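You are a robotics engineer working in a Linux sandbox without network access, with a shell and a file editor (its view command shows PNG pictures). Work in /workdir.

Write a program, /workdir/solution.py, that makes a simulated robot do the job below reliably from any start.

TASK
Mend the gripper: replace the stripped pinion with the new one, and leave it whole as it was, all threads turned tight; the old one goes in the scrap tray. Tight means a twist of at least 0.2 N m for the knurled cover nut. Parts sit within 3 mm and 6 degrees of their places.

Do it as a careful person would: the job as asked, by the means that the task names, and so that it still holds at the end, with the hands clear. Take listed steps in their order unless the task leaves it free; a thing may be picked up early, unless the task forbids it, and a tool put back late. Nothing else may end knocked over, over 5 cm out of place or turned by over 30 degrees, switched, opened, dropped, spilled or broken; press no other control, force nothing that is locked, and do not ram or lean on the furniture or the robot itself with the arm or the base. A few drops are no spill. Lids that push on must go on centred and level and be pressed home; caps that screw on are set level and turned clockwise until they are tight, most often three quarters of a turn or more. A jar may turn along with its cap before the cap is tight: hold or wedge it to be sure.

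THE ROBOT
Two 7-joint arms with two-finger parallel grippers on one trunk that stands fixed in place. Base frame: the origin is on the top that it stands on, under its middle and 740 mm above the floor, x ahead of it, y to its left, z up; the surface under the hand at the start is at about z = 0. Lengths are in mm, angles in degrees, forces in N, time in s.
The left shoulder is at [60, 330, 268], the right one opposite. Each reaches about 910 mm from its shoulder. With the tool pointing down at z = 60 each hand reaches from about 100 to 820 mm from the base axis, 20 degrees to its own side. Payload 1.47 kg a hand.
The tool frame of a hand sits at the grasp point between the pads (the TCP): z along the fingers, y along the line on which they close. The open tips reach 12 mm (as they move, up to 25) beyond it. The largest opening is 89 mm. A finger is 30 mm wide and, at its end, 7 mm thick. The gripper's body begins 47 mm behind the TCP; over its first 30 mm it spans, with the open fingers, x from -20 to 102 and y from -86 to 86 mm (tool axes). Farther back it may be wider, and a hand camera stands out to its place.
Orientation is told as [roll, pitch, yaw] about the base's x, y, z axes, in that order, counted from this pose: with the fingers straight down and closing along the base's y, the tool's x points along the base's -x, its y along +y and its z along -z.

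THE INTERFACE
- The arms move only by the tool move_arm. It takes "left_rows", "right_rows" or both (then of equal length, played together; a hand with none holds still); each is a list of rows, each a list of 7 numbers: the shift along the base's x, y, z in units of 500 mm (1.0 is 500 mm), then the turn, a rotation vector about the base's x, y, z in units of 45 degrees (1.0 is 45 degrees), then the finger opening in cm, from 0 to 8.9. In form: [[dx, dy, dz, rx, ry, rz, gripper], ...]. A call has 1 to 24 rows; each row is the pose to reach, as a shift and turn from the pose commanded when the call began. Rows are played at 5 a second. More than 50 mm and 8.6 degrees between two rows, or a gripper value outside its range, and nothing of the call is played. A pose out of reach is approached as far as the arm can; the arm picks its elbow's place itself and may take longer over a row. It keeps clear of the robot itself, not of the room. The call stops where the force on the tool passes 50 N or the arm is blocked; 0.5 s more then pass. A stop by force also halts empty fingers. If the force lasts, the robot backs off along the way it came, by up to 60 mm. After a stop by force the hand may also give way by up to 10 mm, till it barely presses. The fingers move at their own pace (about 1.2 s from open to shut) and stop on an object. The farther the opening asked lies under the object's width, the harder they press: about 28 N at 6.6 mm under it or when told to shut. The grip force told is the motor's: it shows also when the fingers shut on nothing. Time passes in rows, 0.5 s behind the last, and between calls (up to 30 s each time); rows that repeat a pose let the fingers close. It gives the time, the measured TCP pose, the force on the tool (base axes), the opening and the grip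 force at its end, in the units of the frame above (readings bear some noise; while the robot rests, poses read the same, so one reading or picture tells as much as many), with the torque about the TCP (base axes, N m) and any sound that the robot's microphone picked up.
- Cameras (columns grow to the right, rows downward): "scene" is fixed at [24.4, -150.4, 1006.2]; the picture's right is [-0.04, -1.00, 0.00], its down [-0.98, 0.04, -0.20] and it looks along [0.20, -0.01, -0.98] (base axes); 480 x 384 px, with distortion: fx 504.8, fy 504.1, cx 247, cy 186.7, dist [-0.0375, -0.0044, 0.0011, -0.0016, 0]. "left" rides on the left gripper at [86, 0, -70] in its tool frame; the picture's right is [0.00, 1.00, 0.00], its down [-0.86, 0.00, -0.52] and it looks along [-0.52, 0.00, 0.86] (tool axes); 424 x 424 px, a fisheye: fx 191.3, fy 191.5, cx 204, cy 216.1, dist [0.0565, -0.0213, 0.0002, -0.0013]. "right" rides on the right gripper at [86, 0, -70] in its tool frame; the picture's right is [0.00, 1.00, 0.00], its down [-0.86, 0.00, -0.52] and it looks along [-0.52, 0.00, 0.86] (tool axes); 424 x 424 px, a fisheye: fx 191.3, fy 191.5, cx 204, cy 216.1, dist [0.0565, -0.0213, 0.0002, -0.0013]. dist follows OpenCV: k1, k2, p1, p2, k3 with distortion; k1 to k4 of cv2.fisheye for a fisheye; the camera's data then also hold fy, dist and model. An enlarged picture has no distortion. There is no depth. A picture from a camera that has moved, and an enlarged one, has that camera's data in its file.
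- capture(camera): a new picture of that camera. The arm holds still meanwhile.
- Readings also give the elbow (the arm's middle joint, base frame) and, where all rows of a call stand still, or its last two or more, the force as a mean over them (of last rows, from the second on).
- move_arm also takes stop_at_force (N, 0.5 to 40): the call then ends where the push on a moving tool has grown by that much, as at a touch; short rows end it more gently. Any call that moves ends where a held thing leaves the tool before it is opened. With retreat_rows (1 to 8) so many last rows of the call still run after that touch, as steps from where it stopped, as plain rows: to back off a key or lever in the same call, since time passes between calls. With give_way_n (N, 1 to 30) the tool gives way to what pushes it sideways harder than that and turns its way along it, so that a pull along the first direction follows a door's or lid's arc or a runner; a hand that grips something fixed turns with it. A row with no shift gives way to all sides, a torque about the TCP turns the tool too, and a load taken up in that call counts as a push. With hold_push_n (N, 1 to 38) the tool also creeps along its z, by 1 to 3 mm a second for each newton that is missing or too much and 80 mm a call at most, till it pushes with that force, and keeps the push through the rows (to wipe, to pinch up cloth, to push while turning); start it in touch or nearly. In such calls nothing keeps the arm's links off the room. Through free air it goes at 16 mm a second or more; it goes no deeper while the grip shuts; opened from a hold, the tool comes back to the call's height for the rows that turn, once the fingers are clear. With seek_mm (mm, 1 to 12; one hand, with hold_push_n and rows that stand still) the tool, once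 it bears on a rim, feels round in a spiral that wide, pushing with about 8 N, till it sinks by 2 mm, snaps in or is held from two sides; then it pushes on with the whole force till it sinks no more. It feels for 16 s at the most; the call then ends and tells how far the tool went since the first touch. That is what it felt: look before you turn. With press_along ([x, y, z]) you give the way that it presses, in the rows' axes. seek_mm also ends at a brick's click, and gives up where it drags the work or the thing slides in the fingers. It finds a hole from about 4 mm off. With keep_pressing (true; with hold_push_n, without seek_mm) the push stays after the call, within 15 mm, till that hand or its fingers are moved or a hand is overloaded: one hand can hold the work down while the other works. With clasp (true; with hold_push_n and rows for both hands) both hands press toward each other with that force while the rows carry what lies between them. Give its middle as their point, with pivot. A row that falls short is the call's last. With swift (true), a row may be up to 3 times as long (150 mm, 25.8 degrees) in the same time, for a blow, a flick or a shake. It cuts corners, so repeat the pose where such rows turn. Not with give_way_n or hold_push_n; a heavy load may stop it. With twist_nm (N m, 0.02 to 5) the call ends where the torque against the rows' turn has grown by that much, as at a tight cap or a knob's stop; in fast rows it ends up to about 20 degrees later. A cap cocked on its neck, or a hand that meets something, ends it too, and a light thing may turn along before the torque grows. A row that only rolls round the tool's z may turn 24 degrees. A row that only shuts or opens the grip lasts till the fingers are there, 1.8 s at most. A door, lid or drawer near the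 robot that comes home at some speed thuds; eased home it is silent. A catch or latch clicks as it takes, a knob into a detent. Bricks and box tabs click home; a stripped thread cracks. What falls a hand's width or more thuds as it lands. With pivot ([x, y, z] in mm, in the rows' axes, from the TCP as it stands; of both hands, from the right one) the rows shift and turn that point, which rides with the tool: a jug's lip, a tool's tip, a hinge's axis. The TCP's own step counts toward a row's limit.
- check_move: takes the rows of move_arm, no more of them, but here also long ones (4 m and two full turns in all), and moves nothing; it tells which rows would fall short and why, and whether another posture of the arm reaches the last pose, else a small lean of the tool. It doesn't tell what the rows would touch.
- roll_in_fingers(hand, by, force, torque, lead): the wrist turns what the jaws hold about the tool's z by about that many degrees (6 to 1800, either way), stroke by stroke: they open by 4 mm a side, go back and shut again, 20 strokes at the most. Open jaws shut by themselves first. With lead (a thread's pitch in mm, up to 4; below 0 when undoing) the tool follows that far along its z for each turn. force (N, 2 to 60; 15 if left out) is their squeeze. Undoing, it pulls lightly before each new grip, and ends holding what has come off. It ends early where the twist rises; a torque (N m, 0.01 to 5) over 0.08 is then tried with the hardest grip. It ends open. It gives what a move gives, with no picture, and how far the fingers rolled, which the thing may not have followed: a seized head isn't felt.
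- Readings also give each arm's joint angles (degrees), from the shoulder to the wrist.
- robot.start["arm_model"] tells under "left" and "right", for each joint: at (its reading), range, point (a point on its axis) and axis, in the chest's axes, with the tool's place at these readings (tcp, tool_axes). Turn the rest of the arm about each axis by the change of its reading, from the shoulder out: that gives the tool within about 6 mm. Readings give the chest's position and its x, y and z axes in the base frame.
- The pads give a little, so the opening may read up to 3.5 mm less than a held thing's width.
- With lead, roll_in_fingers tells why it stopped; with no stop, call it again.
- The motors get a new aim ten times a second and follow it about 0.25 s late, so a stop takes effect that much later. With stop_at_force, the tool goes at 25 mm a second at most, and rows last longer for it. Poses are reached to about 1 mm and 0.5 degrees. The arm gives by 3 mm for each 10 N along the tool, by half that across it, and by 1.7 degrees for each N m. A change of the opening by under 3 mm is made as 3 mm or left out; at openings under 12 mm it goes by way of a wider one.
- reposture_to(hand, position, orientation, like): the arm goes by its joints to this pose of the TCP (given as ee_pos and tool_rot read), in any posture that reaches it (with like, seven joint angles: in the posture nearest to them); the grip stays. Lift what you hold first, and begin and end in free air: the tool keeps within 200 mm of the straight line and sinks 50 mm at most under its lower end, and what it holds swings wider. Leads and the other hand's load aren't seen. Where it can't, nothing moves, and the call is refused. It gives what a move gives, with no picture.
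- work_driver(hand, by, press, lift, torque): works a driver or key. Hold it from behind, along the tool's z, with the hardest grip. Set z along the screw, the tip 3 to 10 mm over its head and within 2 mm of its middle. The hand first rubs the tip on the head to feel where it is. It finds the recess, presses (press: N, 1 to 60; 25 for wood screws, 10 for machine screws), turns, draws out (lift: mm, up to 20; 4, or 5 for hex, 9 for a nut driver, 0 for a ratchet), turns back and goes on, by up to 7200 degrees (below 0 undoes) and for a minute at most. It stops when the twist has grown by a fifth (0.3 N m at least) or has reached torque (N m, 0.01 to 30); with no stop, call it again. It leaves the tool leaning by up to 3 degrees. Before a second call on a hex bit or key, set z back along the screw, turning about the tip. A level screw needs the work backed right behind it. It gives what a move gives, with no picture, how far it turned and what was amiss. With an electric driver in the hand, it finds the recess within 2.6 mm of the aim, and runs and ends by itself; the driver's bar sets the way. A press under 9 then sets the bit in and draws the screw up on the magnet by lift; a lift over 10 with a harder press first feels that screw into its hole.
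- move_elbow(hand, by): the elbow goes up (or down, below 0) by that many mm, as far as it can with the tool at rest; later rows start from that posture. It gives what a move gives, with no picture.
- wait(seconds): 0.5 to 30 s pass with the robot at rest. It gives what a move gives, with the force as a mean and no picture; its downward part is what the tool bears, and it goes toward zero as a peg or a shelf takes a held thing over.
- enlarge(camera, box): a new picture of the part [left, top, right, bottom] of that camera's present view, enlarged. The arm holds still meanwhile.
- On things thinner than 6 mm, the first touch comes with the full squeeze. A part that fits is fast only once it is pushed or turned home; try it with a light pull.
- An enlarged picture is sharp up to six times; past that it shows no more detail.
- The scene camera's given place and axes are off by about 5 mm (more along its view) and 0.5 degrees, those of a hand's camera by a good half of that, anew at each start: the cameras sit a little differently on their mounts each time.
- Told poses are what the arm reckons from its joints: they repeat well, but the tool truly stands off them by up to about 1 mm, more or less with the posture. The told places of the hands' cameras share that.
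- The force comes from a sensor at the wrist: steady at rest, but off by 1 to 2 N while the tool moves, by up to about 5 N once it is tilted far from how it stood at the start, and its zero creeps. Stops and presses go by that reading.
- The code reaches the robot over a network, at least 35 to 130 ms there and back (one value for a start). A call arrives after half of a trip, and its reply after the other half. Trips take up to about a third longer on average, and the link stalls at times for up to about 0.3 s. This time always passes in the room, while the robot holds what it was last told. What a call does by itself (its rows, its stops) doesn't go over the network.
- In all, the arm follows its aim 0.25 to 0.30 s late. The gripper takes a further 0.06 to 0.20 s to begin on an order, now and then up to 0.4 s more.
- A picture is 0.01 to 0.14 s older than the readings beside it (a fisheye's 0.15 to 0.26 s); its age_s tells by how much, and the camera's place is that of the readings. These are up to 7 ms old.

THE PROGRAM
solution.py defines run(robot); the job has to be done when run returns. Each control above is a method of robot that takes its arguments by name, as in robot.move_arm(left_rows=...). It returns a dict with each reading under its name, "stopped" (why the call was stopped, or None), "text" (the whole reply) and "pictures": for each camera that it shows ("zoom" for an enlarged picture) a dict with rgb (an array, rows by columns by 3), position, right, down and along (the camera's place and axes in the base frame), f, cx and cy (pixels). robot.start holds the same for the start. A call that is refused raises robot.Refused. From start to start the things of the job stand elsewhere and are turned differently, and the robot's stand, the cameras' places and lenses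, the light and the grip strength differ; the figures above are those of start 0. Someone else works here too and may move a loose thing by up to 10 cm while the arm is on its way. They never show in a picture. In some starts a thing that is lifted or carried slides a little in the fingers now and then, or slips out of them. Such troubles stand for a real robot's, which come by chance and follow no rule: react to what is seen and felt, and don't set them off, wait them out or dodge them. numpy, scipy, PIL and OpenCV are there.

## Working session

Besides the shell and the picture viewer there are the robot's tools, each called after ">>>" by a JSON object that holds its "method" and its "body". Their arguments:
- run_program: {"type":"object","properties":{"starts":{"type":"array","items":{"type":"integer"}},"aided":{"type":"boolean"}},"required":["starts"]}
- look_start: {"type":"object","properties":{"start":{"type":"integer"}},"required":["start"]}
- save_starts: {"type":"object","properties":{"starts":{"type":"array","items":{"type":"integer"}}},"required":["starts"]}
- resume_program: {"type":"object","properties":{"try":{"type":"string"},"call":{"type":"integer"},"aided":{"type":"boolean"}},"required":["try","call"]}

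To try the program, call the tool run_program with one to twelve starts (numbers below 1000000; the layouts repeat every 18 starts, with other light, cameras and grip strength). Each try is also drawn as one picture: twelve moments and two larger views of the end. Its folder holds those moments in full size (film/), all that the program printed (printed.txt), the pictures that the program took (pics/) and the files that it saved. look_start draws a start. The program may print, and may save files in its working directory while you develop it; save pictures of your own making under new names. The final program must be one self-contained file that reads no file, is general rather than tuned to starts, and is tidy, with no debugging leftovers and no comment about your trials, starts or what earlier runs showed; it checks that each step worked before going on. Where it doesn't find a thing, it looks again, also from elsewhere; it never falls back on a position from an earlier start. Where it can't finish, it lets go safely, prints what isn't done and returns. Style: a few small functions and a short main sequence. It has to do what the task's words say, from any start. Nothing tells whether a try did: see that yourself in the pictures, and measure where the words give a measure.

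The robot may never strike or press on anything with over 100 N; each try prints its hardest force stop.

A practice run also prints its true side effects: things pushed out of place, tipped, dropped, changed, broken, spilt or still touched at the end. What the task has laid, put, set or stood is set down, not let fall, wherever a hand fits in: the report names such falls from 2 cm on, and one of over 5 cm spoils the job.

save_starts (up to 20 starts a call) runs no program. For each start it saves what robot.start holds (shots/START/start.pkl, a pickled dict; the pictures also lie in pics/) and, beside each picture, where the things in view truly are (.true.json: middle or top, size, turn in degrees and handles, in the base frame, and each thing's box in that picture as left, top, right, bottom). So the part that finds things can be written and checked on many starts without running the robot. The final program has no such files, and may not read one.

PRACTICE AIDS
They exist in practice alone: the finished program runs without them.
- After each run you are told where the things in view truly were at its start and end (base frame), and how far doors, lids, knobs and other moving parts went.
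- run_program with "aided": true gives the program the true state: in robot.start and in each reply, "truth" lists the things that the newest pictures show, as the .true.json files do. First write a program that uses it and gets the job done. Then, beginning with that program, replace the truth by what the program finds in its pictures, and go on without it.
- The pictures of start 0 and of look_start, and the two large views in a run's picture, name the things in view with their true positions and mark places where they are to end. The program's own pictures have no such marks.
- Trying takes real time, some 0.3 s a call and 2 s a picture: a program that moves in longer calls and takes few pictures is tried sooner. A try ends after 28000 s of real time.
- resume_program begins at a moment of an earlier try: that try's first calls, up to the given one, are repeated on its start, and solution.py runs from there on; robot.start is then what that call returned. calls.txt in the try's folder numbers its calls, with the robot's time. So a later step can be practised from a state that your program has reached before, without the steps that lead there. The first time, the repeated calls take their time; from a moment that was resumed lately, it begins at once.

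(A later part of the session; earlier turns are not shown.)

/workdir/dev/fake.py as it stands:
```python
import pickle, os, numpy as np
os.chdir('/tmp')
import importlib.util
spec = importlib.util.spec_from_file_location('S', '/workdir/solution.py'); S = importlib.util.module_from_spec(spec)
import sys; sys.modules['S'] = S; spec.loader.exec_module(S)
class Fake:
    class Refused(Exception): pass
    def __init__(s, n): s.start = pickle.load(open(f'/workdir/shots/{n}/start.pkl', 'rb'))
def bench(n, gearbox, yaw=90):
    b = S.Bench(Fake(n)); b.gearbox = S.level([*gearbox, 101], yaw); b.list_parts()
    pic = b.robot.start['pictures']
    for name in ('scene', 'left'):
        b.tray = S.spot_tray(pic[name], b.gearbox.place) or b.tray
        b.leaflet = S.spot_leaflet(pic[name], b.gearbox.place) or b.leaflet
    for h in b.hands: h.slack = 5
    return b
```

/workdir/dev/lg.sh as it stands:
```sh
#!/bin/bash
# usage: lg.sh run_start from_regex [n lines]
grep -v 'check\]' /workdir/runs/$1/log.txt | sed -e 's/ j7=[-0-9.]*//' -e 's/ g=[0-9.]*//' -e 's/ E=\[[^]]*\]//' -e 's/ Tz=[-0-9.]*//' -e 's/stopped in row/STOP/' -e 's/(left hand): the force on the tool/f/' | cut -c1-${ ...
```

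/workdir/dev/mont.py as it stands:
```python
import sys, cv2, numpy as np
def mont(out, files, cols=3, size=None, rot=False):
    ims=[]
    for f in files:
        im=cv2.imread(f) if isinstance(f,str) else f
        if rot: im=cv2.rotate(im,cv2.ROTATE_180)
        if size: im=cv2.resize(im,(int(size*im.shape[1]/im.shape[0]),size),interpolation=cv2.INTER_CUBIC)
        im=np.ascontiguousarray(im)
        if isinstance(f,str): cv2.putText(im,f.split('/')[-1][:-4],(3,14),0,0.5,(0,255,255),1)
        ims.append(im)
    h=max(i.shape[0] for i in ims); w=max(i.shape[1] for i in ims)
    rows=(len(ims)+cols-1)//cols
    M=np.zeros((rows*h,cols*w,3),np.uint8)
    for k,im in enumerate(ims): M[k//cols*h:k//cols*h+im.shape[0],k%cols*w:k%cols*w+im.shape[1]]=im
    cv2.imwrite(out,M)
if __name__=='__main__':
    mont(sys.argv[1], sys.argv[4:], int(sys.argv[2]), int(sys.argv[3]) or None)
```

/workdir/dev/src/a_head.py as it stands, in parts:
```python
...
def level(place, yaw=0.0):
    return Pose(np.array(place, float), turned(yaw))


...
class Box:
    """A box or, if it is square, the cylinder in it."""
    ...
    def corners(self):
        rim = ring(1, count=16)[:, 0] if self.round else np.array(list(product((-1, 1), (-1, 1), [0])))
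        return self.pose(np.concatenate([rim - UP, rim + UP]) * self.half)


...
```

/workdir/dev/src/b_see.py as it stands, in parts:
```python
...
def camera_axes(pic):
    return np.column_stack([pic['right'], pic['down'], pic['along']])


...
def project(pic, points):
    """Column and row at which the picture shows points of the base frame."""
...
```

```bash
cd /workdir/dev; ./lg.sh 032_start32 'DEVDROP' 60 220; echo ======; ./lg.sh 032_start23 'DEVDROP' 70 220
```

```text
DEVDROP nut [ 250.1 -177.9  211.3  235.9  -30. ] lean -30
  [115 l n2 o40 ] t=143.7 [250.2, -177.8, 211.1] r=[-0.2, -29.8, -124.1] w=39.6 F=[-0.1, -0.2, 0.6] J=[72, 7, -12, 118, 39, 48, 92]
  [116 l n2 o0 ] t=145.3 [250.2, -177.8, 211.1] r=[-0.2, -29.9, -124.1] w=0.0 F=[-0.2, -0.3, 0.6] J=[72, 7, -12, 118, 39, 48, 92]
SLIPPED nut [ 250.2 -177.8  211.1  235.9  -30. ]
  [117 l n1 o36 ] t=146.8 [250.2, -177.8, 211.1] r=[-0.2, -29.8, -124.1] w=36.0 F=[-0.1, -0.1, 0.6] J=[72, 7, -12, 118, 39, 48, 92]
  [120 l n17 o36 ] t=151.2 [250.5, -177.5, 199.9] r=[0.0, -0.1, -100.3] w=36.0 F=[0.2, -0.3, 0.7] J=[82, 16, -14, 103, 4, 62, 146]
  [122 l n1 o36 ] t=152.1 [249.0, -177.6, 199.9] r=[0.0, -0.1, -100.4] w=36.0 F=[0.2, -0.3, 0.7] J=[82, 15, -14, 103, 4, 62, 146]
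FIT fit007 nut guess [ 250.2 -177.8   15. ] -32.94 -> [ 258.24 -166.94   15.  ] -35.28 score 0.09 TRUE [208.0, -230.0] top 101.0 yaw -90.0 tilt 0
  [127 l n24 o36 ] t=159.0 [250.0, -177.9, 239.5] r=[-0.1, 0.3, 135.4] w=36.0 F=[-0.2, -0.2, 0.4] J=[72, 13, -3, 98, 1, 68, 24]
  [129 l n24 o36 ] t=164.4 [250.5, -178.0, 240.1] r=[-0.3, 0.3, 6.1] w=36.0 F=[0.2, -0.1, 0.8] J=[62, 13, 8, 98, -2, 68, -103]
  [131 l n1 o36 ] t=165.3 [250.1, -178.2, 240.3] r=[0.2, -0.3, 0.2] w=36.0 F=[0.2, -0.3, 0.9] J=[62, 14, 9, 98, -2, 69, -108]
  [133 l n1 o36 ] t=166.2 [250.4, -177.2, 240.0] r=[0.2, 0.4, 0.8] w=36.0 F=[-0.1, -0.4, 0.8] J=[62, 14, 8, 98, -2, 69, -109]
  [138 l n17 o36 ] t=171.5 [250.2, -177.9, 199.9] r=[0.3, 0.3, 75.5] w=36.0 F=[0.3, -0.6, 1.0] J=[70, 15, -1, 103, 1, 62, -36]
  [140 l n1 o36 ] t=172.4 [250.2, -178.1, 199.9] r=[0.0, -0.1, 75.4] w=36.0 F=[0.3, -0.4, 0.8] J=[70, 15, -1, 102, 0, 63, -35]
  [145 l n17 o36 ] t=177.7 [250.0, -177.6, 230.4] r=[-0.1, -0.1, 150.6] w=36.0 F=[0.0, -0.3, 0.7] J=[74, 14, -6, 99, 1, 67, 39]
  [147 l n1 o36 ] t=178.6 [250.1, -177.7, 229.6] r=[-0.1, -0.1, 150.6] w=36.0 F=[0.1, -0.1, 0.4] J=[74, 14, -5, 99, 1, 67, 39]
  [152 l n17 o36 ] t=183.9 [250.6, -178.2, 200.0] r=[-0.1, -0.1, -134.6] w=36.0 F=[0.0, -0.3, 0.4] J=[83, 16, -15, 102, 5, 62, 112]
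  [154 l n1 o36 ] t=184.7 [249.8, -177.3, 200.2] r=[0.0, -0.1, -134.7] w=36.0 F=[-0.1, -0.2, 0.7] J=[83, 15, -15, 103, 4, 62, 112]
LYING lie008 nut centre [ 206.63 -231.14   97.85] tilt 120.63 axis [ 0.56  0.65 -0.51] yaw -105.2 shares [0.45 0.87 0.88 0.89] TRUE [208.0, -230.0] top 101.0 yaw -90.0 tilt 0
  [161 l n24 o36 ] t=195.9 [303.2, -179.5, 379.8] r=[-0.1, 0.1, 84.7] w=36.0 F=[-0.1, 0.0, 0.6] J=[65, 21, 0, 65, 0, 94, -31]
  [163 l n12 o36 ] t=198.9 [336.5, -178.2, 380.1] r=[0.0, 0.1, 0.0] w=36.0 F=[0.0, -0.3, 0.8] J=[56, 25, 8, 59, -3, 96, -117]
  [165 l n1 o36 ] t=199.8 [336.4, -178.1, 380.6] r=[-0.1, 0.1, 0.1] w=36.0 F=[0.0, -0.4, 0.6] J=[56, 25, 8, 59, -3, 96, -117]
  [172 l n17 o36 ] t=211.3 [248.9, -259.5, 378.7] r=[0.0, 0.3, 89.8] w=36.0 F=[-0.1, 0.1, 0.6] J=[74, 48, -7, 21, 6, 111, -19]
  [177 l n18 o36 ] t=215.8 [251.4, -262.7, 331.2] r=[0.0, -0.4, 90.2] w=36.0 F=[0.1, -0.2, 0.4] J=[73, 35, -1, 50, 1, 94, -18]
  [179 l n1 o36 ] t=216.7 [249.8, -262.4, 329.0] r=[0.0, 0.3, 89.7] w=36.0 F=[0.1, -0.5, 0.4] J=[73, 34, -1, 54, 1, 92, -18]
  [187 l n17 o36 ] t=228.5 [336.2, -7.9, 329.8] r=[-0.1, 0.1, 0.2] w=36.0 F=[-0.5, -0.4, 0.3] J=[52, -8, -2, 109, 0, 79, -129]
  [189 l n1 o36 ] t=229.3 [336.4, -7.9, 330.0] r=[-0.1, 0.1, 0.3] w=36.0 F=[0.0, -0.3, 0.5] J=[52, -8, -2, 109, 0, 79, -129]
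  [196 l n18 o36 ] t=241.1 [400.6, -7.8, 380.5] r=[0.2, -0.2, -0.2] w=36.0 F=[0.2, -0.3, 0.6] J=[49, 1, -4, 90, 0, 88, -135]
  [198 l n1 o36 ] t=242.0 [400.7, -7.7, 380.1] r=[-0.1, 0.1, -0.2] w=36.0 F=[0.0, 0.0, 0.7] J=[49, 1, -4, 90, 0, 88, -136]
  [203 l n17 o36 ] t=247.5 [235.6, -177.8, 379.9] r=[-0.1, 0.1, -0.2] w=36.0 F=[-0.2, -0.3, 0.3] J=[68, 14, 4, 75, -1, 92, -109]
  [205 l n1 o36 ] t=248.3 [235.6, -177.8, 380.0] r=[0.2, -0.3, 0.3] w=36.0 F=[0.2, -0.2, 0.5] J=[68, 14, 4, 74, -1, 92, -108]
Traceback (most recent call last):
  File "solution.py", line 1374, in run
    steps[0](bench)
    ~~~~~~~~^^^^^^^
  File "solution.py", line 1319, in take_off_nuts
    carry(bench, bench.worker, nut, set_aside)
    ~~~~~^^^^^^^^^^^^^^^^^^^^^^^^^^^^^^^^^^^^^
  File "solution.py", line 1478, in carry
    _carry(bench, hand, part, deliver)
    ~~~~~~^^^^^^^^^^^^^^^^^^^^^^^^^^^^
  File "solution.py", line 1093, in carry
    take(bench, hand, part)
    ~~~~^^^^^^^^^^^^^^^^^^^
  File "solution.py", line 1085, in take
    raise Trouble(f'the {part.kind.name} could not be picked up')
<run_path>.Trouble: the nut could not be picked up

  [208 l n1 o46 ] t=256.5 [235.6, -177.8, 380.0] r=[0.2, -0.2, 0.3] w=46.1 F=[0.2, -0.4, 0.4] J=[68, 14, 4, 74, -1, 92, -108]
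  [211 l n17 o46 ] t=261.9 [426.1, 227.0, 399.6] r=[0.1, 0.2, 90.2] w=46.1 F=[0.1, -0.4, 0.4] J=[40, -18, -19, 106, -6, 91, -68]
  [212 l n1 o0 ] t=263.2 [426.2, 226.8, 399.6] r=[0.1, 0.1, 90.1] w=46.1 F=[-0.1, -0.3, 0.4] J=[17, -17, -1, 106, 0, 91, -74]
  [214 l n1 o46 ] t=264.0 [426.2, 226.9, 399.8] r=[0.1, 0.1, 90.1] w=46.1 F=[0.0, -0.2, 0.3] J=[17, -17, -1, 106, 0, 91, -74]
======
DEVDROP nut [196.9 -35.7 141.5 241.3   0. ] lean 0
  [194 l n2 o40 ] t=247.7 [196.9, -35.7, 141.5] r=[-0.2, 0.3, -118.6] w=39.5 F=[0.1, -0.8, -0.5] J=[42, -9, 28, 141, 5, 48, 127] heard: thud
  [195 l n2 o0 ] t=249.4 [196.9, -35.7, 141.4] r=[-0.2, 0.3, -118.6] w=0.0 F=[0.3, -0.6, -0.5] J=[42, -9, 28, 141, 5, 48, 127]
SLIPPED nut [196.9 -35.7 141.4 241.4   0. ]
  [196 l n1 o36 ] t=250.8 [196.9, -35.7, 141.4] r=[-0.2, 0.3, -118.6] w=36.1 F=[0.3, -0.8, -0.3] J=[42, -9, 28, 141, 5, 48, 127]
  [199 l n18 o36 ] t=255.4 [207.6, -30.0, 200.3] r=[0.1, 0.3, 180.0] w=36.1 F=[-0.5, -0.4, -0.6] J=[47, -15, 19, 136, 5, 58, 63]
  [200 l n1 o0 ] t=256.5 [207.4, -30.2, 200.0] r=[0.1, 0.3, -179.9] w=36.1 F=[0.0, -0.6, -0.9] J=[66, -14, 2, 136, 0, 57, 68]
  [202 l n1 o36 ] t=257.3 [207.9, -29.8, 200.3] r=[-0.2, -0.4, -179.9] w=36.1 F=[-0.2, -0.3, -0.3] J=[65, -13, 2, 136, 1, 58, 67]
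FIT fit010 nut guess [207.79 -29.83 107.  ] -89.98 -> [220.28 -21.04 107.  ] -89.48 score 0.1 TRUE [66.0, 10.0] top 15.0 yaw -53.0 tilt 0
  [207 l n24 o36 ] t=264.1 [207.6, -29.6, 240.2] r=[-0.2, -0.3, 52.0] w=36.1 F=[-0.3, -0.1, -0.4] J=[79, -16, -11, 131, -4, 65, -57]
  [209 l n9 o36 ] t=266.5 [208.1, -29.5, 240.2] r=[-0.2, -0.3, 2.4] w=36.1 F=[-0.3, -0.5, -0.5] J=[87, -17, -18, 132, -6, 64, -105]
  [210 l n1 o0 ] t=267.7 [208.4, -29.6, 240.2] r=[-0.1, -0.3, 2.6] w=36.1 F=[0.3, -0.1, -0.3] J=[66, -16, 1, 132, 0, 64, -110]
  [212 l n1 o36 ] t=268.5 [207.5, -29.9, 240.1] r=[0.2, 0.3, 2.1] w=36.1 F=[-0.3, -0.7, 0.0] J=[67, -16, 1, 131, 0, 65, -111]
  [217 l n17 o36 ] t=273.7 [208.0, -29.5, 199.9] r=[0.2, 0.3, 77.6] w=36.1 F=[0.2, -0.2, -0.4] J=[57, -14, 10, 136, 3, 58, -38]
  [219 l n1 o36 ] t=274.5 [206.9, -29.9, 199.7] r=[-0.2, 0.0, 77.0] w=36.1 F=[0.1, -0.6, -0.1] J=[57, -14, 10, 136, 3, 57, -37]
  [224 l n17 o36 ] t=279.8 [208.2, -29.7, 230.0] r=[-0.1, -0.2, 152.3] w=36.1 F=[-0.2, -0.8, -0.9] J=[47, -16, 19, 132, 6, 63, 35]
  [225 l n1 o0 ] t=280.9 [207.9, -29.3, 229.8] r=[0.2, 0.2, 152.2] w=36.1 F=[0.0, -0.3, -0.5] J=[64, -16, 4, 133, 1, 62, 39]
  [227 l n1 o36 ] t=281.7 [208.5, -30.4, 230.3] r=[-0.1, -0.2, 152.2] w=36.1 F=[-0.2, -0.7, -0.8] J=[64, -15, 4, 132, 1, 63, 39]
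  [232 l n17 o36 ] t=286.9 [207.5, -30.0, 199.9] r=[-0.2, -0.3, -132.4] w=36.1 F=[-0.3, -0.6, -0.7] J=[56, -14, 11, 136, 3, 58, 112]
  [234 l n1 o36 ] t=287.7 [207.4, -30.0, 199.8] r=[0.0, 0.1, -132.5] w=36.1 F=[-0.3, -0.6, -0.7] J=[56, -14, 11, 136, 3, 58, 113]
LYING lie011 nut centre [81.52  4.63 34.92] tilt 99.15 axis [ 0.46 -0.87 -0.16] yaw -153.2 shares [0.31 0.55 0.56 0.86] TRUE [66.0, 10.0] top 15.0 yaw -53.0 tilt 0
  [241 l n24 o36 ] t=297.9 [258.2, -31.4, 380.2] r=[-0.1, 0.0, 92.0] w=36.1 F=[0.0, -0.6, -0.4] J=[70, -12, -7, 105, -2, 87, -25]
  [243 l n13 o36 ] t=301.2 [294.0, -30.5, 380.5] r=[0.0, 0.1, 0.4] w=36.1 F=[-0.1, -0.6, -0.3] J=[72, -9, -14, 101, -2, 88, -121]
  [245 l n1 o36 ] t=302.0 [293.7, -29.9, 379.4] r=[0.0, 0.1, -0.2] w=36.1 F=[-0.1, -0.8, -0.8] J=[72, -9, -14, 102, -2, 87, -121]
  [250 l n17 o36 ] t=313.1 [293.9, -200.0, 380.3] r=[0.0, 0.1, -0.2] w=36.1 F=[-0.1, -0.4, -0.6] J=[75, 26, -14, 58, 6, 97, -117]
  [252 l n1 o36 ] t=313.9 [293.3, -198.8, 380.0] r=[0.2, -0.3, 0.3] w=36.1 F=[0.0, -0.5, -0.3] J=[76, 25, -15, 59, 6, 96, -117]
  [259 l n17 o36 ] t=325.5 [358.1, -200.3, 379.6] r=[-0.1, 0.1, -0.2] w=36.1 F=[-0.5, -0.4, -0.9] J=[66, 37, -14, 40, 9, 104, -123]
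  [261 l n1 o36 ] t=326.4 [357.3, -199.6, 380.6] r=[-0.1, 0.1, 0.2] w=36.1 F=[-0.2, -0.5, 0.8] J=[66, 37, -14, 40, 8, 104, -122]
  [266 l n17 o36 ] t=337.3 [442.9, 140.3, 379.6] r=[-0.1, -0.1, -0.1] w=36.1 F=[0.7, -0.7, -0.5] J=[56, -10, -26, 102, -4, 87, -150]
  [267 l n1 o0 ] t=338.6 [442.4, 139.9, 379.7] r=[0.0, -0.1, -0.1] w=36.1 F=[0.0, -0.4, 0.0] J=[27, -9, 0, 102, 0, 87, -154]
  [269 l n1 o36 ] t=339.4 [444.4, 140.8, 379.8] r=[0.0, -0.1, 0.0] w=36.1 F=[0.0, -0.6, -0.3] J=[27, -9, 0, 102, 0, 87, -154]
  [274 l n17 o36 ] t=344.9 [193.5, -29.6, 380.0] r=[-0.1, 0.3, 0.0] w=36.1 F=[0.2, -0.5, -0.7] J=[42, -19, 22, 110, 7, 88, -118]
  [275 l n1 o0 ] t=346.2 [193.3, -29.4, 380.1] r=[0.1, -0.2, 0.0] w=36.1 F=[-0.5, -1.0, -0.1] J=[68, -18, 1, 110, 0, 88, -111]
  [277 l n1 o36 ] t=347.1 [193.9, -30.1, 380.1] r=[-0.1, 0.3, 0.0] w=36.1 F=[-0.2, -0.6, -0.1] J=[68, -17, 1, 110, 1, 88, -111]
Traceback (most recent call last):
  File "solution.py", line 1374, in run
    steps[0](bench)
    ~~~~~~~~^^^^^^^
  File "solution.py", line 1319, in take_off_nuts
    carry(bench, bench.worker, nut, set_aside)
    ~~~~~^^^^^^^^^^^^^^^^^^^^^^^^^^^^^^^^^^^^^
  File "solution.py", line 1478, in carry
    _carry(bench, hand, part, deliver)
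    ~~~~~~^^^^^^^^^^^^^^^^^^^^^^^^^^^^
  File "solution.py", line 1093, in carry
    take(bench, hand, part)
    ~~~~^^^^^^^^^^^^^^^^^^^
  File "solution.py", line 1085, in take
    raise Trouble(f'the {part.kind.name} could not be picked up')
<run_path>.Trouble: the nut could not be picked up

  [280 l n1 o46 ] t=355.3 [193.9, -30.0, 380.0] r=[-0.1, 0.3, 0.0] w=46.0 F=[-0.4, -0.1, -0.5] J=[68, -17, 1, 110, 1, 88, -111]
  [283 l n24 o46 ] t=361.0 [404.3, 164.8, 399.9] r=[0.2, 0.3, 145.6] w=46.0 F=[-0.1, -0.7, -0.6] J=[36, -18, -8, 106, -2, 91, -7]
  [285 l n7 o46 ] t=363.4 [435.4, 385.3, 399.9] r=[-0.1, 0.1, -179.8] w=46.0 F=[0.1, 0.0, -0.4] J=[19, -19, -22, 106, -7, 91, -1]
  [286 l n1 o0 ] t=364.7 [435.6, 385.1, 400.0] r=[-0.1, 0.1, -179.9] w=46.0 F=[0.1, -0.4, -0.3] J=[-6, -18, -1, 106, 0, 91, -8]
  [288 l n1 o46 ] t=365.6 [435.2, 386.0, 399.6] r=[0.1, -0.3, -179.9] w=46.0 F=[0.2, -0.3, -1.1] J=[-6, -17, -2, 106, 0, 91, -8]
```

```bash
cd /workdir/runs; for d in 015_* 016_* 024_* 025_* 026_* 027_* 030_*; do n=$(grep -c SLIPPED $d/log.txt 2>/dev/null); if [ "$n" != "0" ] && [ -n "$n" ]; then echo "== $d"; grep -B3 -m2 SLIPPED $d/log.txt | grep -v check | cut -c1-170 | sed -e 's/ g=.*F=\[[^]]*\]//' ; grep -A40 -m1 SLIPPED $d/log.txt | grep -m1 FIT | cut -c1-200; fi; done
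```

```text
== 025_start0
  [106 l n6 o0 {'stop_at_force': 8}] t=124.7 [258.8, -178.8, 127.6] r=[0.0, -0.1, -93.6] w=25.7 Tz=0.0 J=[72, 21, -4, 107, 2, 52, 154] j7=153.9 
  [107 l n3 o0 {'stop_at_force': 12}] t=125.9 [258.5, -179.2, 138.4] r=[0.0, -0.1, -93.6] w=25.7 Tz=0.0 J=[72, 20, -4, 107, 2, 54, 154] j7=154.0
  [110 l n24 o0 ] t=130.6 [139.5, -168.2, 201.0] r=[-0.1, 0.2, 143.3] w=0.0 Tz=0.0 J=[68, 8, 14, 112, -2, 60, 46] j7=46.1 E=[83, 240, 551] heard:
SLIPPED nut [ 139.5 -168.2  201.   143.3]
--
  [502 l n6 o0 {'stop_at_force': 8}] t=561.7 [424.4, 201.8, 37.1] r=[0.2, -0.3, 164.9] w=25.7 Tz=-0.01 J=[18, 7, 2, 146, 0, 28, 4] j7=4.1 E=[141
  [503 l n3 o0 {'stop_at_force': 12}] t=562.9 [424.1, 201.5, 47.9] r=[-0.4, 0.1, 164.9] w=25.7 Tz=-0.01 J=[18, 4, 1, 146, -1, 29, 5] j7=5.3 E=[1
  [506 l n20 o0 ] t=565.9 [411.7, 55.5, 200.0] r=[0.2, -0.1, 170.9] w=0.0 Tz=-0.01 J=[25, -3, 13, 125, 1, 58, 28] j7=28.1 E=[89, 304, 563] heard
SLIPPED nut [411.7  55.5 200.  170.9]
FIT fit007 nut guess [ 139.5 -168.2   15. ] 143.7 -> [ 149.2  -170.92   15.  ] 144.2 score 0.69 TRUE [149.0, -172.0] top 15.0 yaw 167.0 tilt 0
== 025_start8
  [188 l n6 o0 {'stop_at_force': 8}] t=226.4 [302.8, -29.5, 127.6] r=[-0.1, 0.3, -81.1] w=25.9 Tz=0.01 J=[32, 2, 24, 133, -1, 46, 156] j7=155.6 
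  [189 l n3 o0 {'stop_at_force': 12}] t=227.6 [302.6, -29.2, 139.4] r=[0.1, -0.2, -81.1] w=25.9 Tz=0.01 J=[32, 0, 24, 133, 0, 47, 155] j7=154.9 
  [192 l n24 o0 ] t=229.2 [283.0, -48.4, 199.9] r=[0.2, 0.0, -100.9] w=0.0 Tz=0.0 J=[34, -4, 25, 126, 2, 58, 137] j7=136.9 E=[68, 298, 564] stop
SLIPPED nut [283.  -48.4 199.9 259.1]
--
  [264 l n6 o0 {'stop_at_force': 8}] t=302.9 [254.4, -29.2, 119.3] r=[0.0, -0.1, 89.8] w=25.9 Tz=0.04 J=[57, -2, 4, 139, 0, 43, -29] j7=-28.9 E
  [265 l n6 o0 {'stop_at_force': 12}] t=304.7 [254.3, -28.5, 142.6] r=[0.0, -0.1, 89.7] w=25.9 Tz=0.01 J=[57, -5, 4, 137, 0, 48, -29] j7=-29.1 E
  [268 l n18 o0 ] t=306.8 [352.3, 62.5, 200.2] r=[0.5, 0.3, 99.4] w=0.0 Tz=0.02 J=[52, -12, -9, 134, -2, 58, -37] j7=-36.9 E=[59, 344, 565] stop
SLIPPED cover [352.3  62.5 200.2  99.4]
FIT fit010 nut guess [283.  -48.4  15. ] -100.8 -> [285.45 -47.23  15.  ] -100.37 score 0.11 TRUE [235.0, -68.0] top 98.0 yaw -177.0 tilt 157
== 027_start0
  [228 l n19 o0 ] t=279.5 [284.4, 181.2, 198.5] r=[-0.2, -0.3, 135.4] w=25.9 Tz=-0.01 J=[43, -40, -8, 156, -6, 64, -5] j7=-5.4 E=[-45, 437, 525
  [230 l n3 o0 ] t=280.7 [285.2, 181.5, 142.6] r=[0.2, 0.1, 134.8] w=25.9 Tz=0.0 J=[42, -35, -10, 163, -7, 52, -6] j7=-6.5 E=[-28, 422, 537]
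  [233 l n4 o0 ] t=283.1 [285.5, 180.2, 72.3] r=[-0.1, -0.1, 134.9] w=0.0 Tz=0.0 J=[42, -22, -10, 168, -7, 34, -6] j7=-6.5 E=[19, 380, 559] hear
SLIPPED cover [285.5 180.2  72.3 134.9]
--
  [252 l n6 o0 {'stop_at_force': 8}] t=301.2 [283.2, 181.0, 38.7] r=[-0.1, -0.2, 135.3] w=25.9 Tz=-0.01 J=[41, -14, -9, 169, -5, 25, -7] j7=-7.2
  [253 l n6 o0 {'stop_at_force': 12}] t=303.0 [283.2, 181.6, 62.1] r=[-0.1, -0.2, 135.3] w=25.9 Tz=-0.02 J=[41, -20, -8, 169, -6, 32, -7] j7=-7.
  [256 l n19 o0 ] t=305.7 [317.7, 120.8, 142.1] r=[0.2, -0.3, 87.9] w=0.0 Tz=-0.01 J=[54, -20, -15, 152, -7, 48, -47] j7=-47.4 E=[40, 382, 560] 
SLIPPED cover [317.7 120.8 142.1  87.9]
FIT fit013 cover guess [285.5 180.2  20. ] 134.79 -> [283.69 181.19  20.  ] 135.17 score 0.81 TRUE [284.0, 180.0] top 20.0 yaw -45.0 tilt 0
== 027_start1
  [342 l n6 o0 {'stop_at_force': 8}] t=404.9 [261.0, -201.6, 44.1] r=[0.0, 0.0, 111.4] w=15.9 Tz=0.01 J=[68, 32, 2, 104, -1, 43, 2] j7=1.6 E=[135
  [343 l n7 o0 {'stop_at_force': 12}] t=406.9 [261.3, -201.6, 71.1] r=[0.0, 0.0, 111.4] w=15.9 Tz=0.01 J=[67, 30, 2, 104, -1, 47, 2] j7=1.5 E=[1
  [346 l n18 o0 ] t=410.9 [303.4, -54.8, 200.4] r=[0.1, 0.3, 102.5] w=0.0 Tz=0.0 J=[57, -1, 1, 123, 0, 58, -20] j7=-20.0 E=[85, 291, 562] heard: 
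SLIPPED new pinion [303.4 -54.8 200.4 102.5]
FIT fit022 new pinion guess [303.4 -54.8  26. ] 94.93 -> [318.09 -41.4   26.  ] 97.7 score 0.09 TRUE [332.0, -392.0] top 26.0 yaw 120.0 tilt 0
== 027_start10
  [474 l n6 o0 {'stop_at_force': 8}] t=564.4 [485.9, -148.7, 36.4] r=[-0.2, 0.2, 130.4] w=25.6 Tz=0.02 J=[50, 46, -3, 82, 2, 52, -2] j7=-2.5 E=[
  [475 l n3 o0 {'stop_at_force': 12}] t=565.6 [485.8, -148.4, 47.0] r=[0.2, -0.1, 130.4] w=25.6 Tz=0.01 J=[50, 45, -2, 82, 2, 53, -3] j7=-2.8 
  [478 l n21 o0 ] t=568.6 [412.1, -149.1, 179.0] r=[0.3, -0.1, 161.4] w=0.0 Tz=0.02 J=[58, 26, -6, 90, 3, 64, 33] j7=33.1 E=[158, 182, 507] hea
SLIPPED nut [ 412.1 -149.1  179.   161.4]
FIT fit031 nut guess [ 412.1 -149.1   15. ] 161.46 -> [ 414.62 -164.     15.  ] 162.23 score 0.06 TRUE [441.0, -151.0] top 15.0 yaw -150.0 tilt 0
== 027_start15
  [382 l n5 o0 ] t=490.4 [207.0, -30.2, 119.4] r=[-1.1, 0.3, 145.6] w=25.9 Tz=0.01 J=[67, -5, 1, 142, -1, 43, 35] j7=34.8 E=[69, 307, 565]
  [383 l n6 o0 {'stop_at_force': 8}] t=492.2 [207.4, -30.1, 119.3] r=[-0.2, -0.4, 145.4] w=25.9 Tz=-0.01 J=[67, -5, 0, 142, 0, 43, 33] j7=33.1 E
  [384 l n3 o0 ] t=493.6 [207.0, -32.7, 146.6] r=[0.5, 0.6, 145.4] w=0.0 Tz=0.0 J=[67, -9, 1, 141, 0, 47, 33] j7=33.1 E=[62, 324, 566] stopped i
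SLIPPED nut [207.  -32.7 146.6 145.4]
FIT fit028 nut guess [208.16 -29.87 107.  ] 89.9 -> [207.77 -30.25 107.  ] 89.43 score 0.75 TRUE [208.0, -30.0] top 107.0 yaw 179.0 tilt 0
== 027_start7
  [224 l n6 o0 {'stop_at_force': 8}] t=278.0 [254.5, -30.0, 120.2] r=[-0.1, 0.2, 90.2] w=26.0 Tz=0.0 J=[60, -2, 2, 139, 0, 43, -28] j7=-28.4 E=[
  [225 l n6 o0 {'stop_at_force': 12}] t=279.8 [254.7, -29.3, 142.5] r=[-0.2, -0.3, 90.2] w=26.0 Tz=-0.01 J=[60, -5, 2, 137, 0, 48, -28] j7=-28.
  [228 l n19 o0 ] t=281.9 [291.2, 15.9, 200.6] r=[0.2, -0.5, 100.5] w=0.0 Tz=0.01 J=[55, -13, -1, 135, 0, 58, -26] j7=-25.6 E=[52, 343, 565] st
SLIPPED cover [291.2  15.9 200.6 100.5]
FIT fit013 cover guess [291.2  15.9  20. ] 100.29 -> [277.26  31.73  20.  ] 99.36 score 0.12 TRUE [256.0, -39.0] top 121.0 yaw -84.0 tilt 28
== 027_start8
  [536 l n1 o0 ] t=572.0 [94.4, -168.1, 29.8] r=[0.0, 0.1, 102.5] w=25.9 Tz=0.01 J=[83, 24, 3, 122, -2, 34, 10] j7=10.0 E=[77, 165, 515]
  [537 l n6 o0 {'stop_at_force': 8}] t=573.8 [94.9, -168.4, 37.0] r=[0.0, 0.1, 102.5] w=25.9 Tz=0.01 J=[83, 23, 3, 122, -2, 35, 10] j7=9.9 E=[7
  [538 l n3 o0 {'stop_at_force': 12}] t=575.1 [94.5, -168.3, 48.3] r=[0.2, -0.3, 102.5] w=0.0 Tz=0.01 J=[83, 22, 3, 121, -2, 37, 10] j7=9.5 E=[7
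SLIPPED nut [  94.5 -168.3   48.3  102.5]
FIT fit031 nut guess [  94.5 -168.3   15. ] 102.66 -> [  94.06 -168.25   15.  ] 103.17 score 0.61 TRUE [94.0, -169.0] top 15.0 yaw 113.0 tilt 0
```

```bash
cd /workdir/runs; python3 ../dev/mont.py /tmp/m1.png 1 1500 032_start32/lie008.jpg 032_start23/lie011.jpg; ls 032_start23/film 032_start23/pics | head -60
```

```text
032_start23/film:
00_0s.png
01_28s.png
02_49s.png
03_73s.png
04_90s.png
05_115s.png
06_139s.png
07_171s.png
08_200s.png
09_255s.png
10_303s.png
11_366s.png

032_start23/pics:
000_left.json
000_left.png
000_right.json
000_right.png
000_scene.json
000_scene.png
013_left.json
013_left.png
023_zoom.json
023_zoom.png
031_zoom.json
031_zoom.png
039_zoom.json
039_zoom.png
048_zoom.json
048_zoom.png
058_zoom.json
058_zoom.png
066_zoom.json
066_zoom.png
137_left.json
137_left.png
145_zoom.json
145_zoom.png
154_zoom.json
154_zoom.png
162_zoom.json
162_zoom.png
236_zoom.json
236_zoom.png
247_zoom.json
247_zoom.png
254_zoom.json
254_zoom.png
262_zoom.json
262_zoom.png
270_zoom.json
270_zoom.png
272_left.json
272_left.png
282_left.json
282_left.png
289_left.json
289_left.png
299_left.json
```

View /tmp/m1.png

```text
read_image /tmp/m1.png failed: ret.returncode=1, ret.stderr=b'convert: the picture is 6000x3000 pixels; each side may be at most 4096\n'
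```

View /workdir/runs/032_start23/film.png

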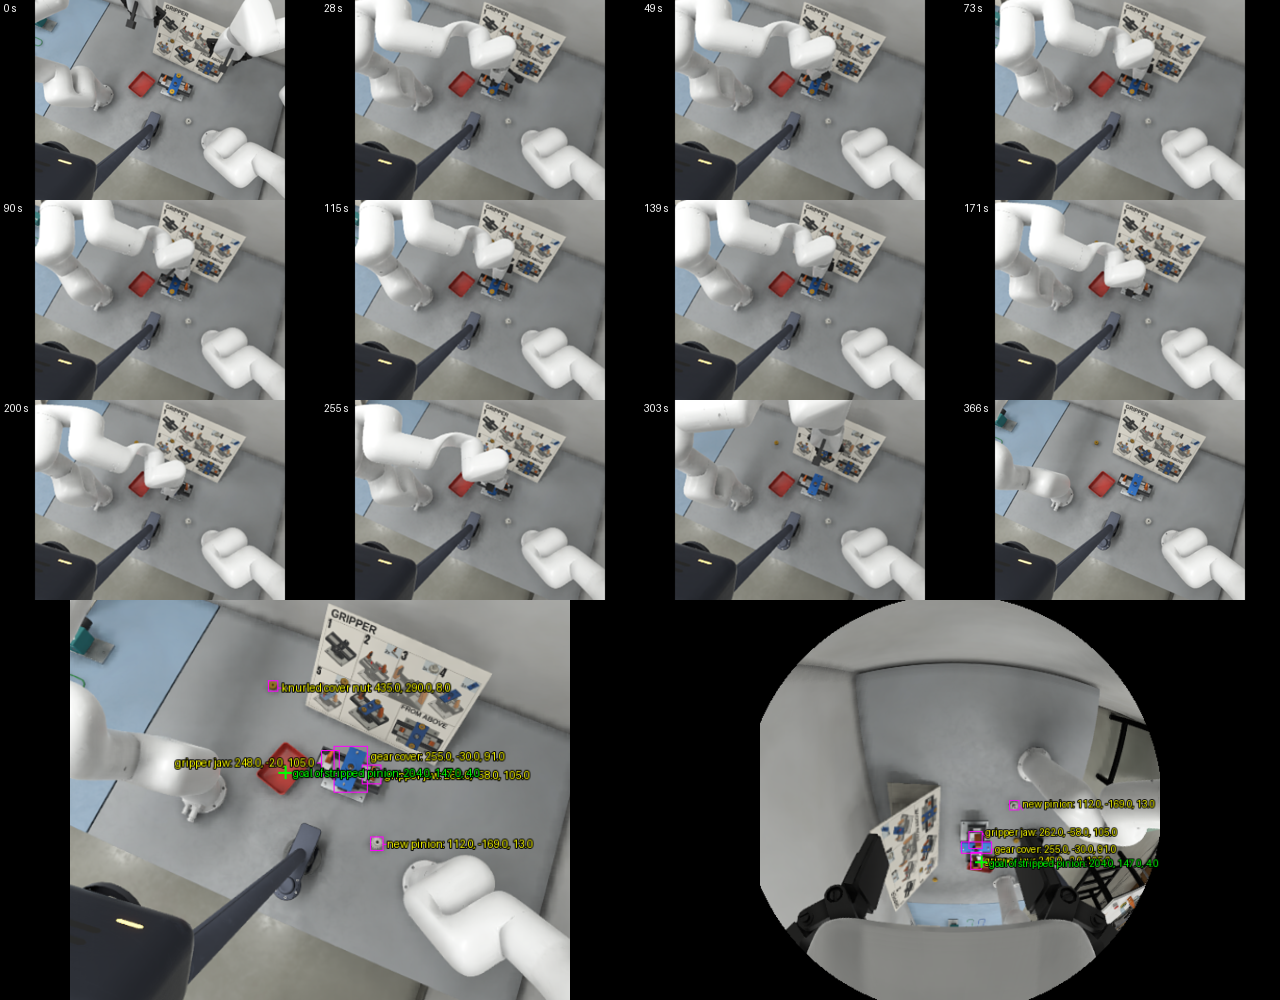

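```bash
cd /workdir/runs; python3 - <<'E'
import cv2, numpy as np
a = [cv2.imread(f) for f in ('032_start32/lie008.jpg','032_start23/lie011.jpg')]
cv2.imwrite('/tmp/m1.png', np.vstack(a))
import glob
fs = ['032_start23/pics/247_zoom.png','032_start23/pics/254_zoom.png','032_start23/pics/262_zoom.png','032_start23/pics/270_zoom.png','032_start23/pics/272_left.png', '032_start23/pics/282_left.png']
ims = [cv2.resize(cv2.imread(f), (520,520)) for f in fs]
cv2.imwrite('/tmp/m2.png', np.vstack([np.hstack(ims[:3]), np.hstack(ims[3:])]))
E
```

```text
(no output)
```

View /tmp/m1.png

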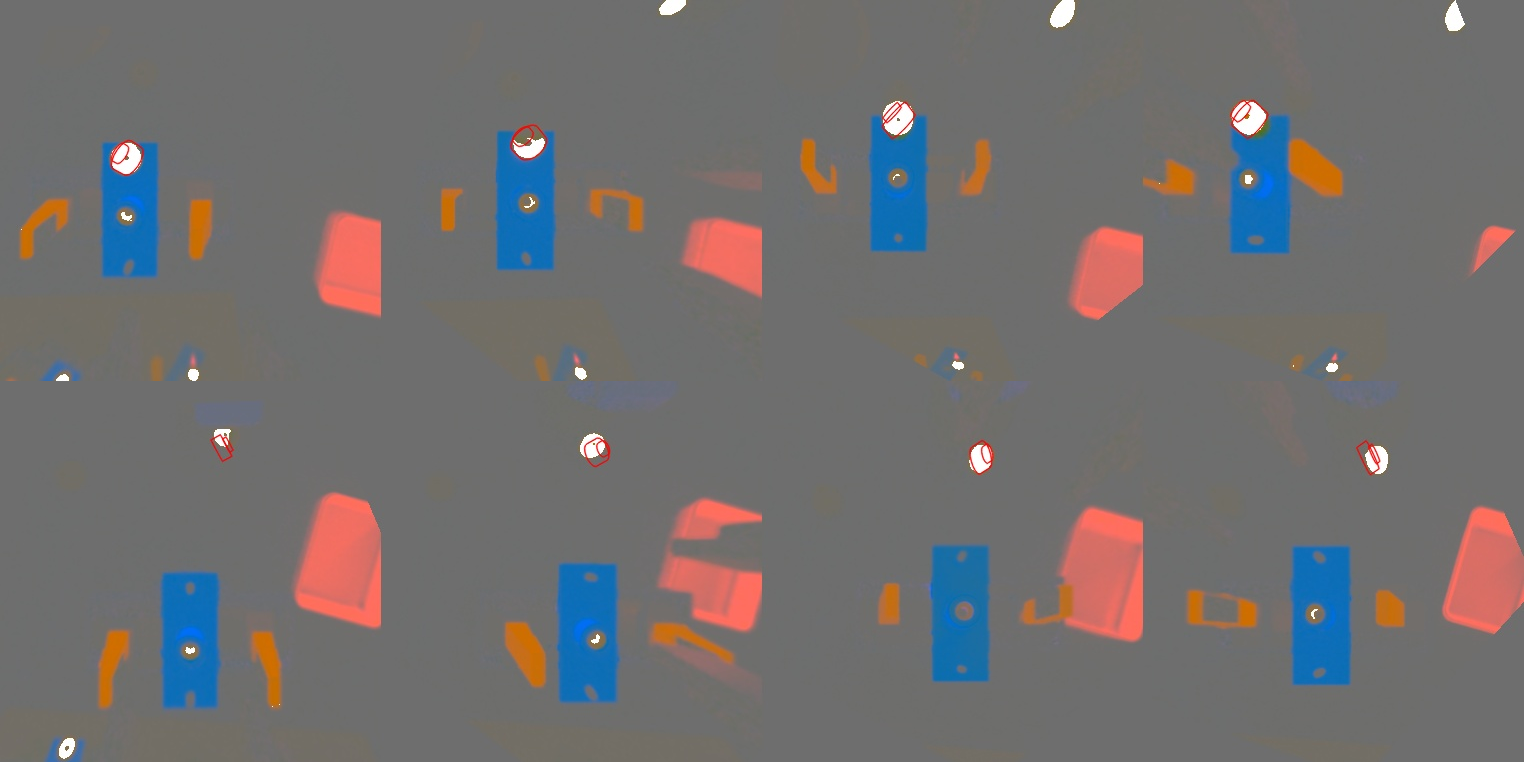

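View /tmp/m2.png

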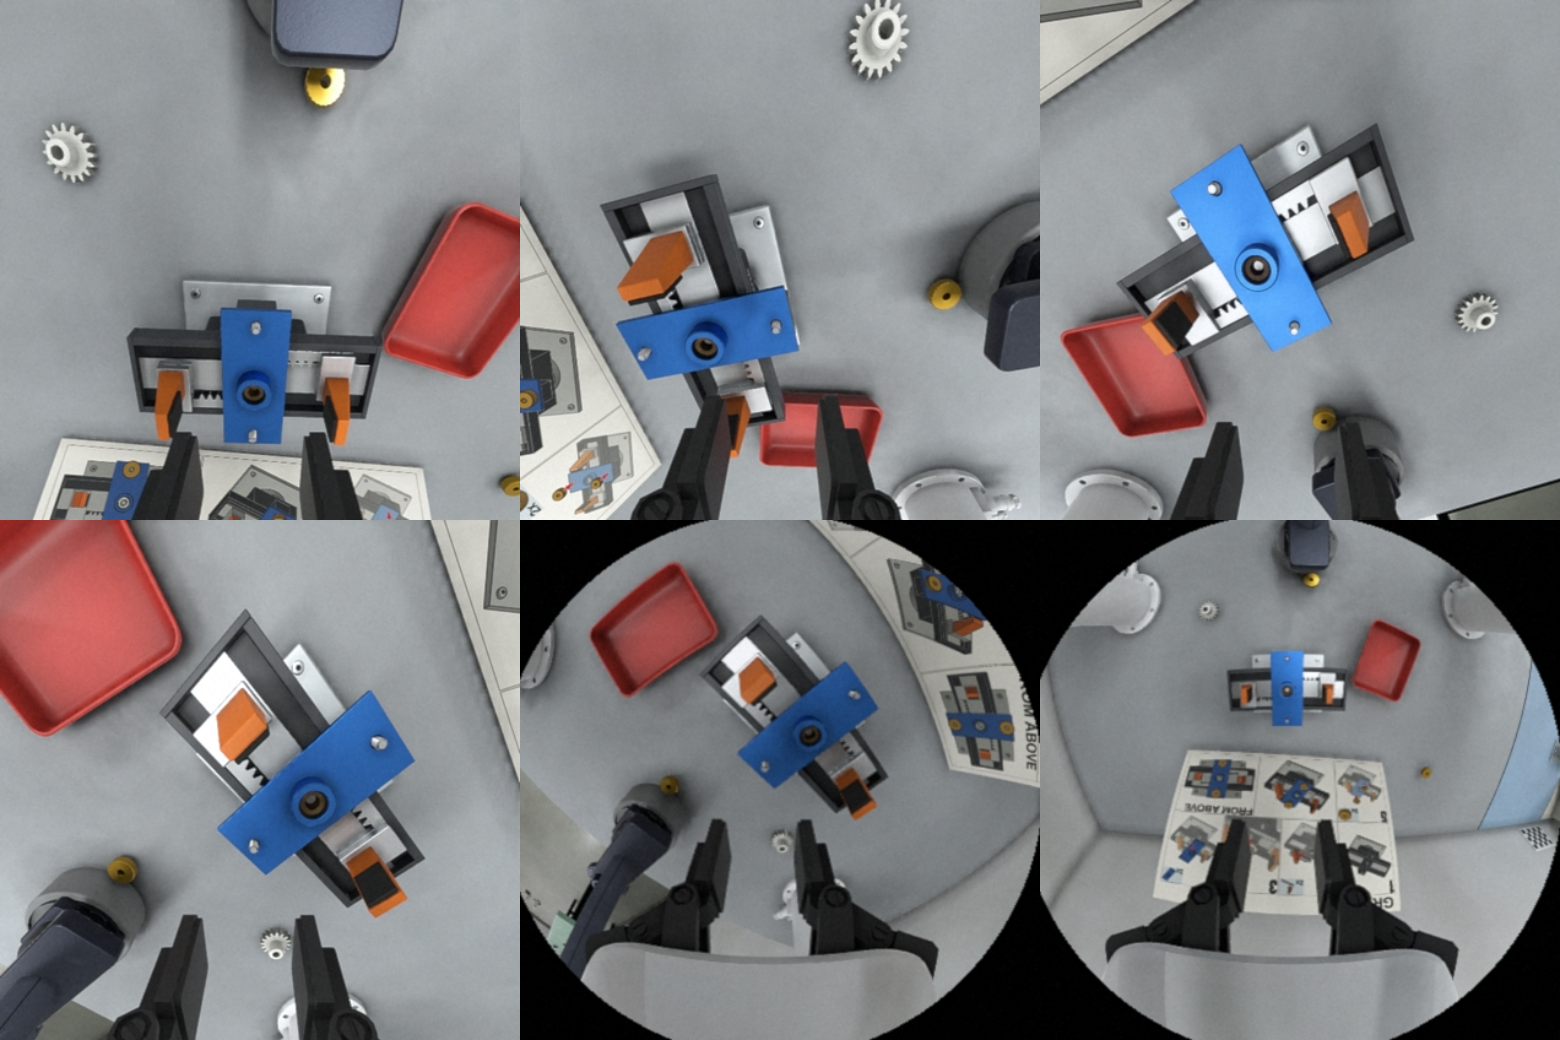

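```bash
cd /workdir/runs; cat 0*/log.txt | grep -o 'row [0-9]*: [a-z ]*;' | sed 's/row [0-9]*: //' | sort | uniq -c; cd ../dev; cat > t7.py <<'E'
from fake import *
import json, cv2
def load(n):
    p = json.load(open(f'/workdir/runs/032_start23/pics/{n}.json')); p = {k: np.array(v) if isinstance(v, list) else v for k, v in p.items()}
    p['rgb'] = cv2.imread(f'/workdir/runs/032_start23/pics/{n}.png'); return p
boxes = [S.Box(S.level([0,0,20]), (52,52,20)), S.Box(S.level([25,0,95]), (48,24,20))]
out = []
for n in ('247_zoom', '254_zoom', '270_zoom', '262_zoom', '272_left', '282_left'):
    p = load(n); im = cv2.resize(p['rgb'], (520, 520)); k = 520 / p['rgb'].shape[0]
    for b in boxes:
        c = b.corners(); px = S.project(p, c) * k
        for q in px:
            if abs(q).max() < 3000: cv2.circle(im, tuple(int(v) for v in q), 2, (0,0,255), -1)
    out.append(im)
cv2.imwrite('/tmp/m2.png', np.vstack([np.hstack(out[:3]), np.hstack(out[3:])]))
def ray(p, u):
    u = np.array(u) * p['rgb'].shape[0] / 520
    return p['position'], S.camera_axes(p) @ [(u[0]-p['cx'])/p['f'], (u[1]-p['cy'])/p['f'], 1]
def tri(rs):
    A = sum(np.eye(3) - np.outer(d, d) / (d @ d) for o, d in rs); b = sum((np.eye(3) - np.outer(d, d) / (d @ d)) @ o for o, d in rs)
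    return np.linalg.solve(A, b)
a, b = load('247_zoom'), load('254_zoom')
print(tri([ray(a, (276,50)), ray(b, (472,287))]), tri([ray(a, (394,54)), ray(b, (486,368))]))
E
python3 t7.py
```

```text
     80 the arm is stretched;
   3263 the arm would meet the other arm;
[ 75.02 -25.86  91.58] [ 76.82  21.57 114.06]
```

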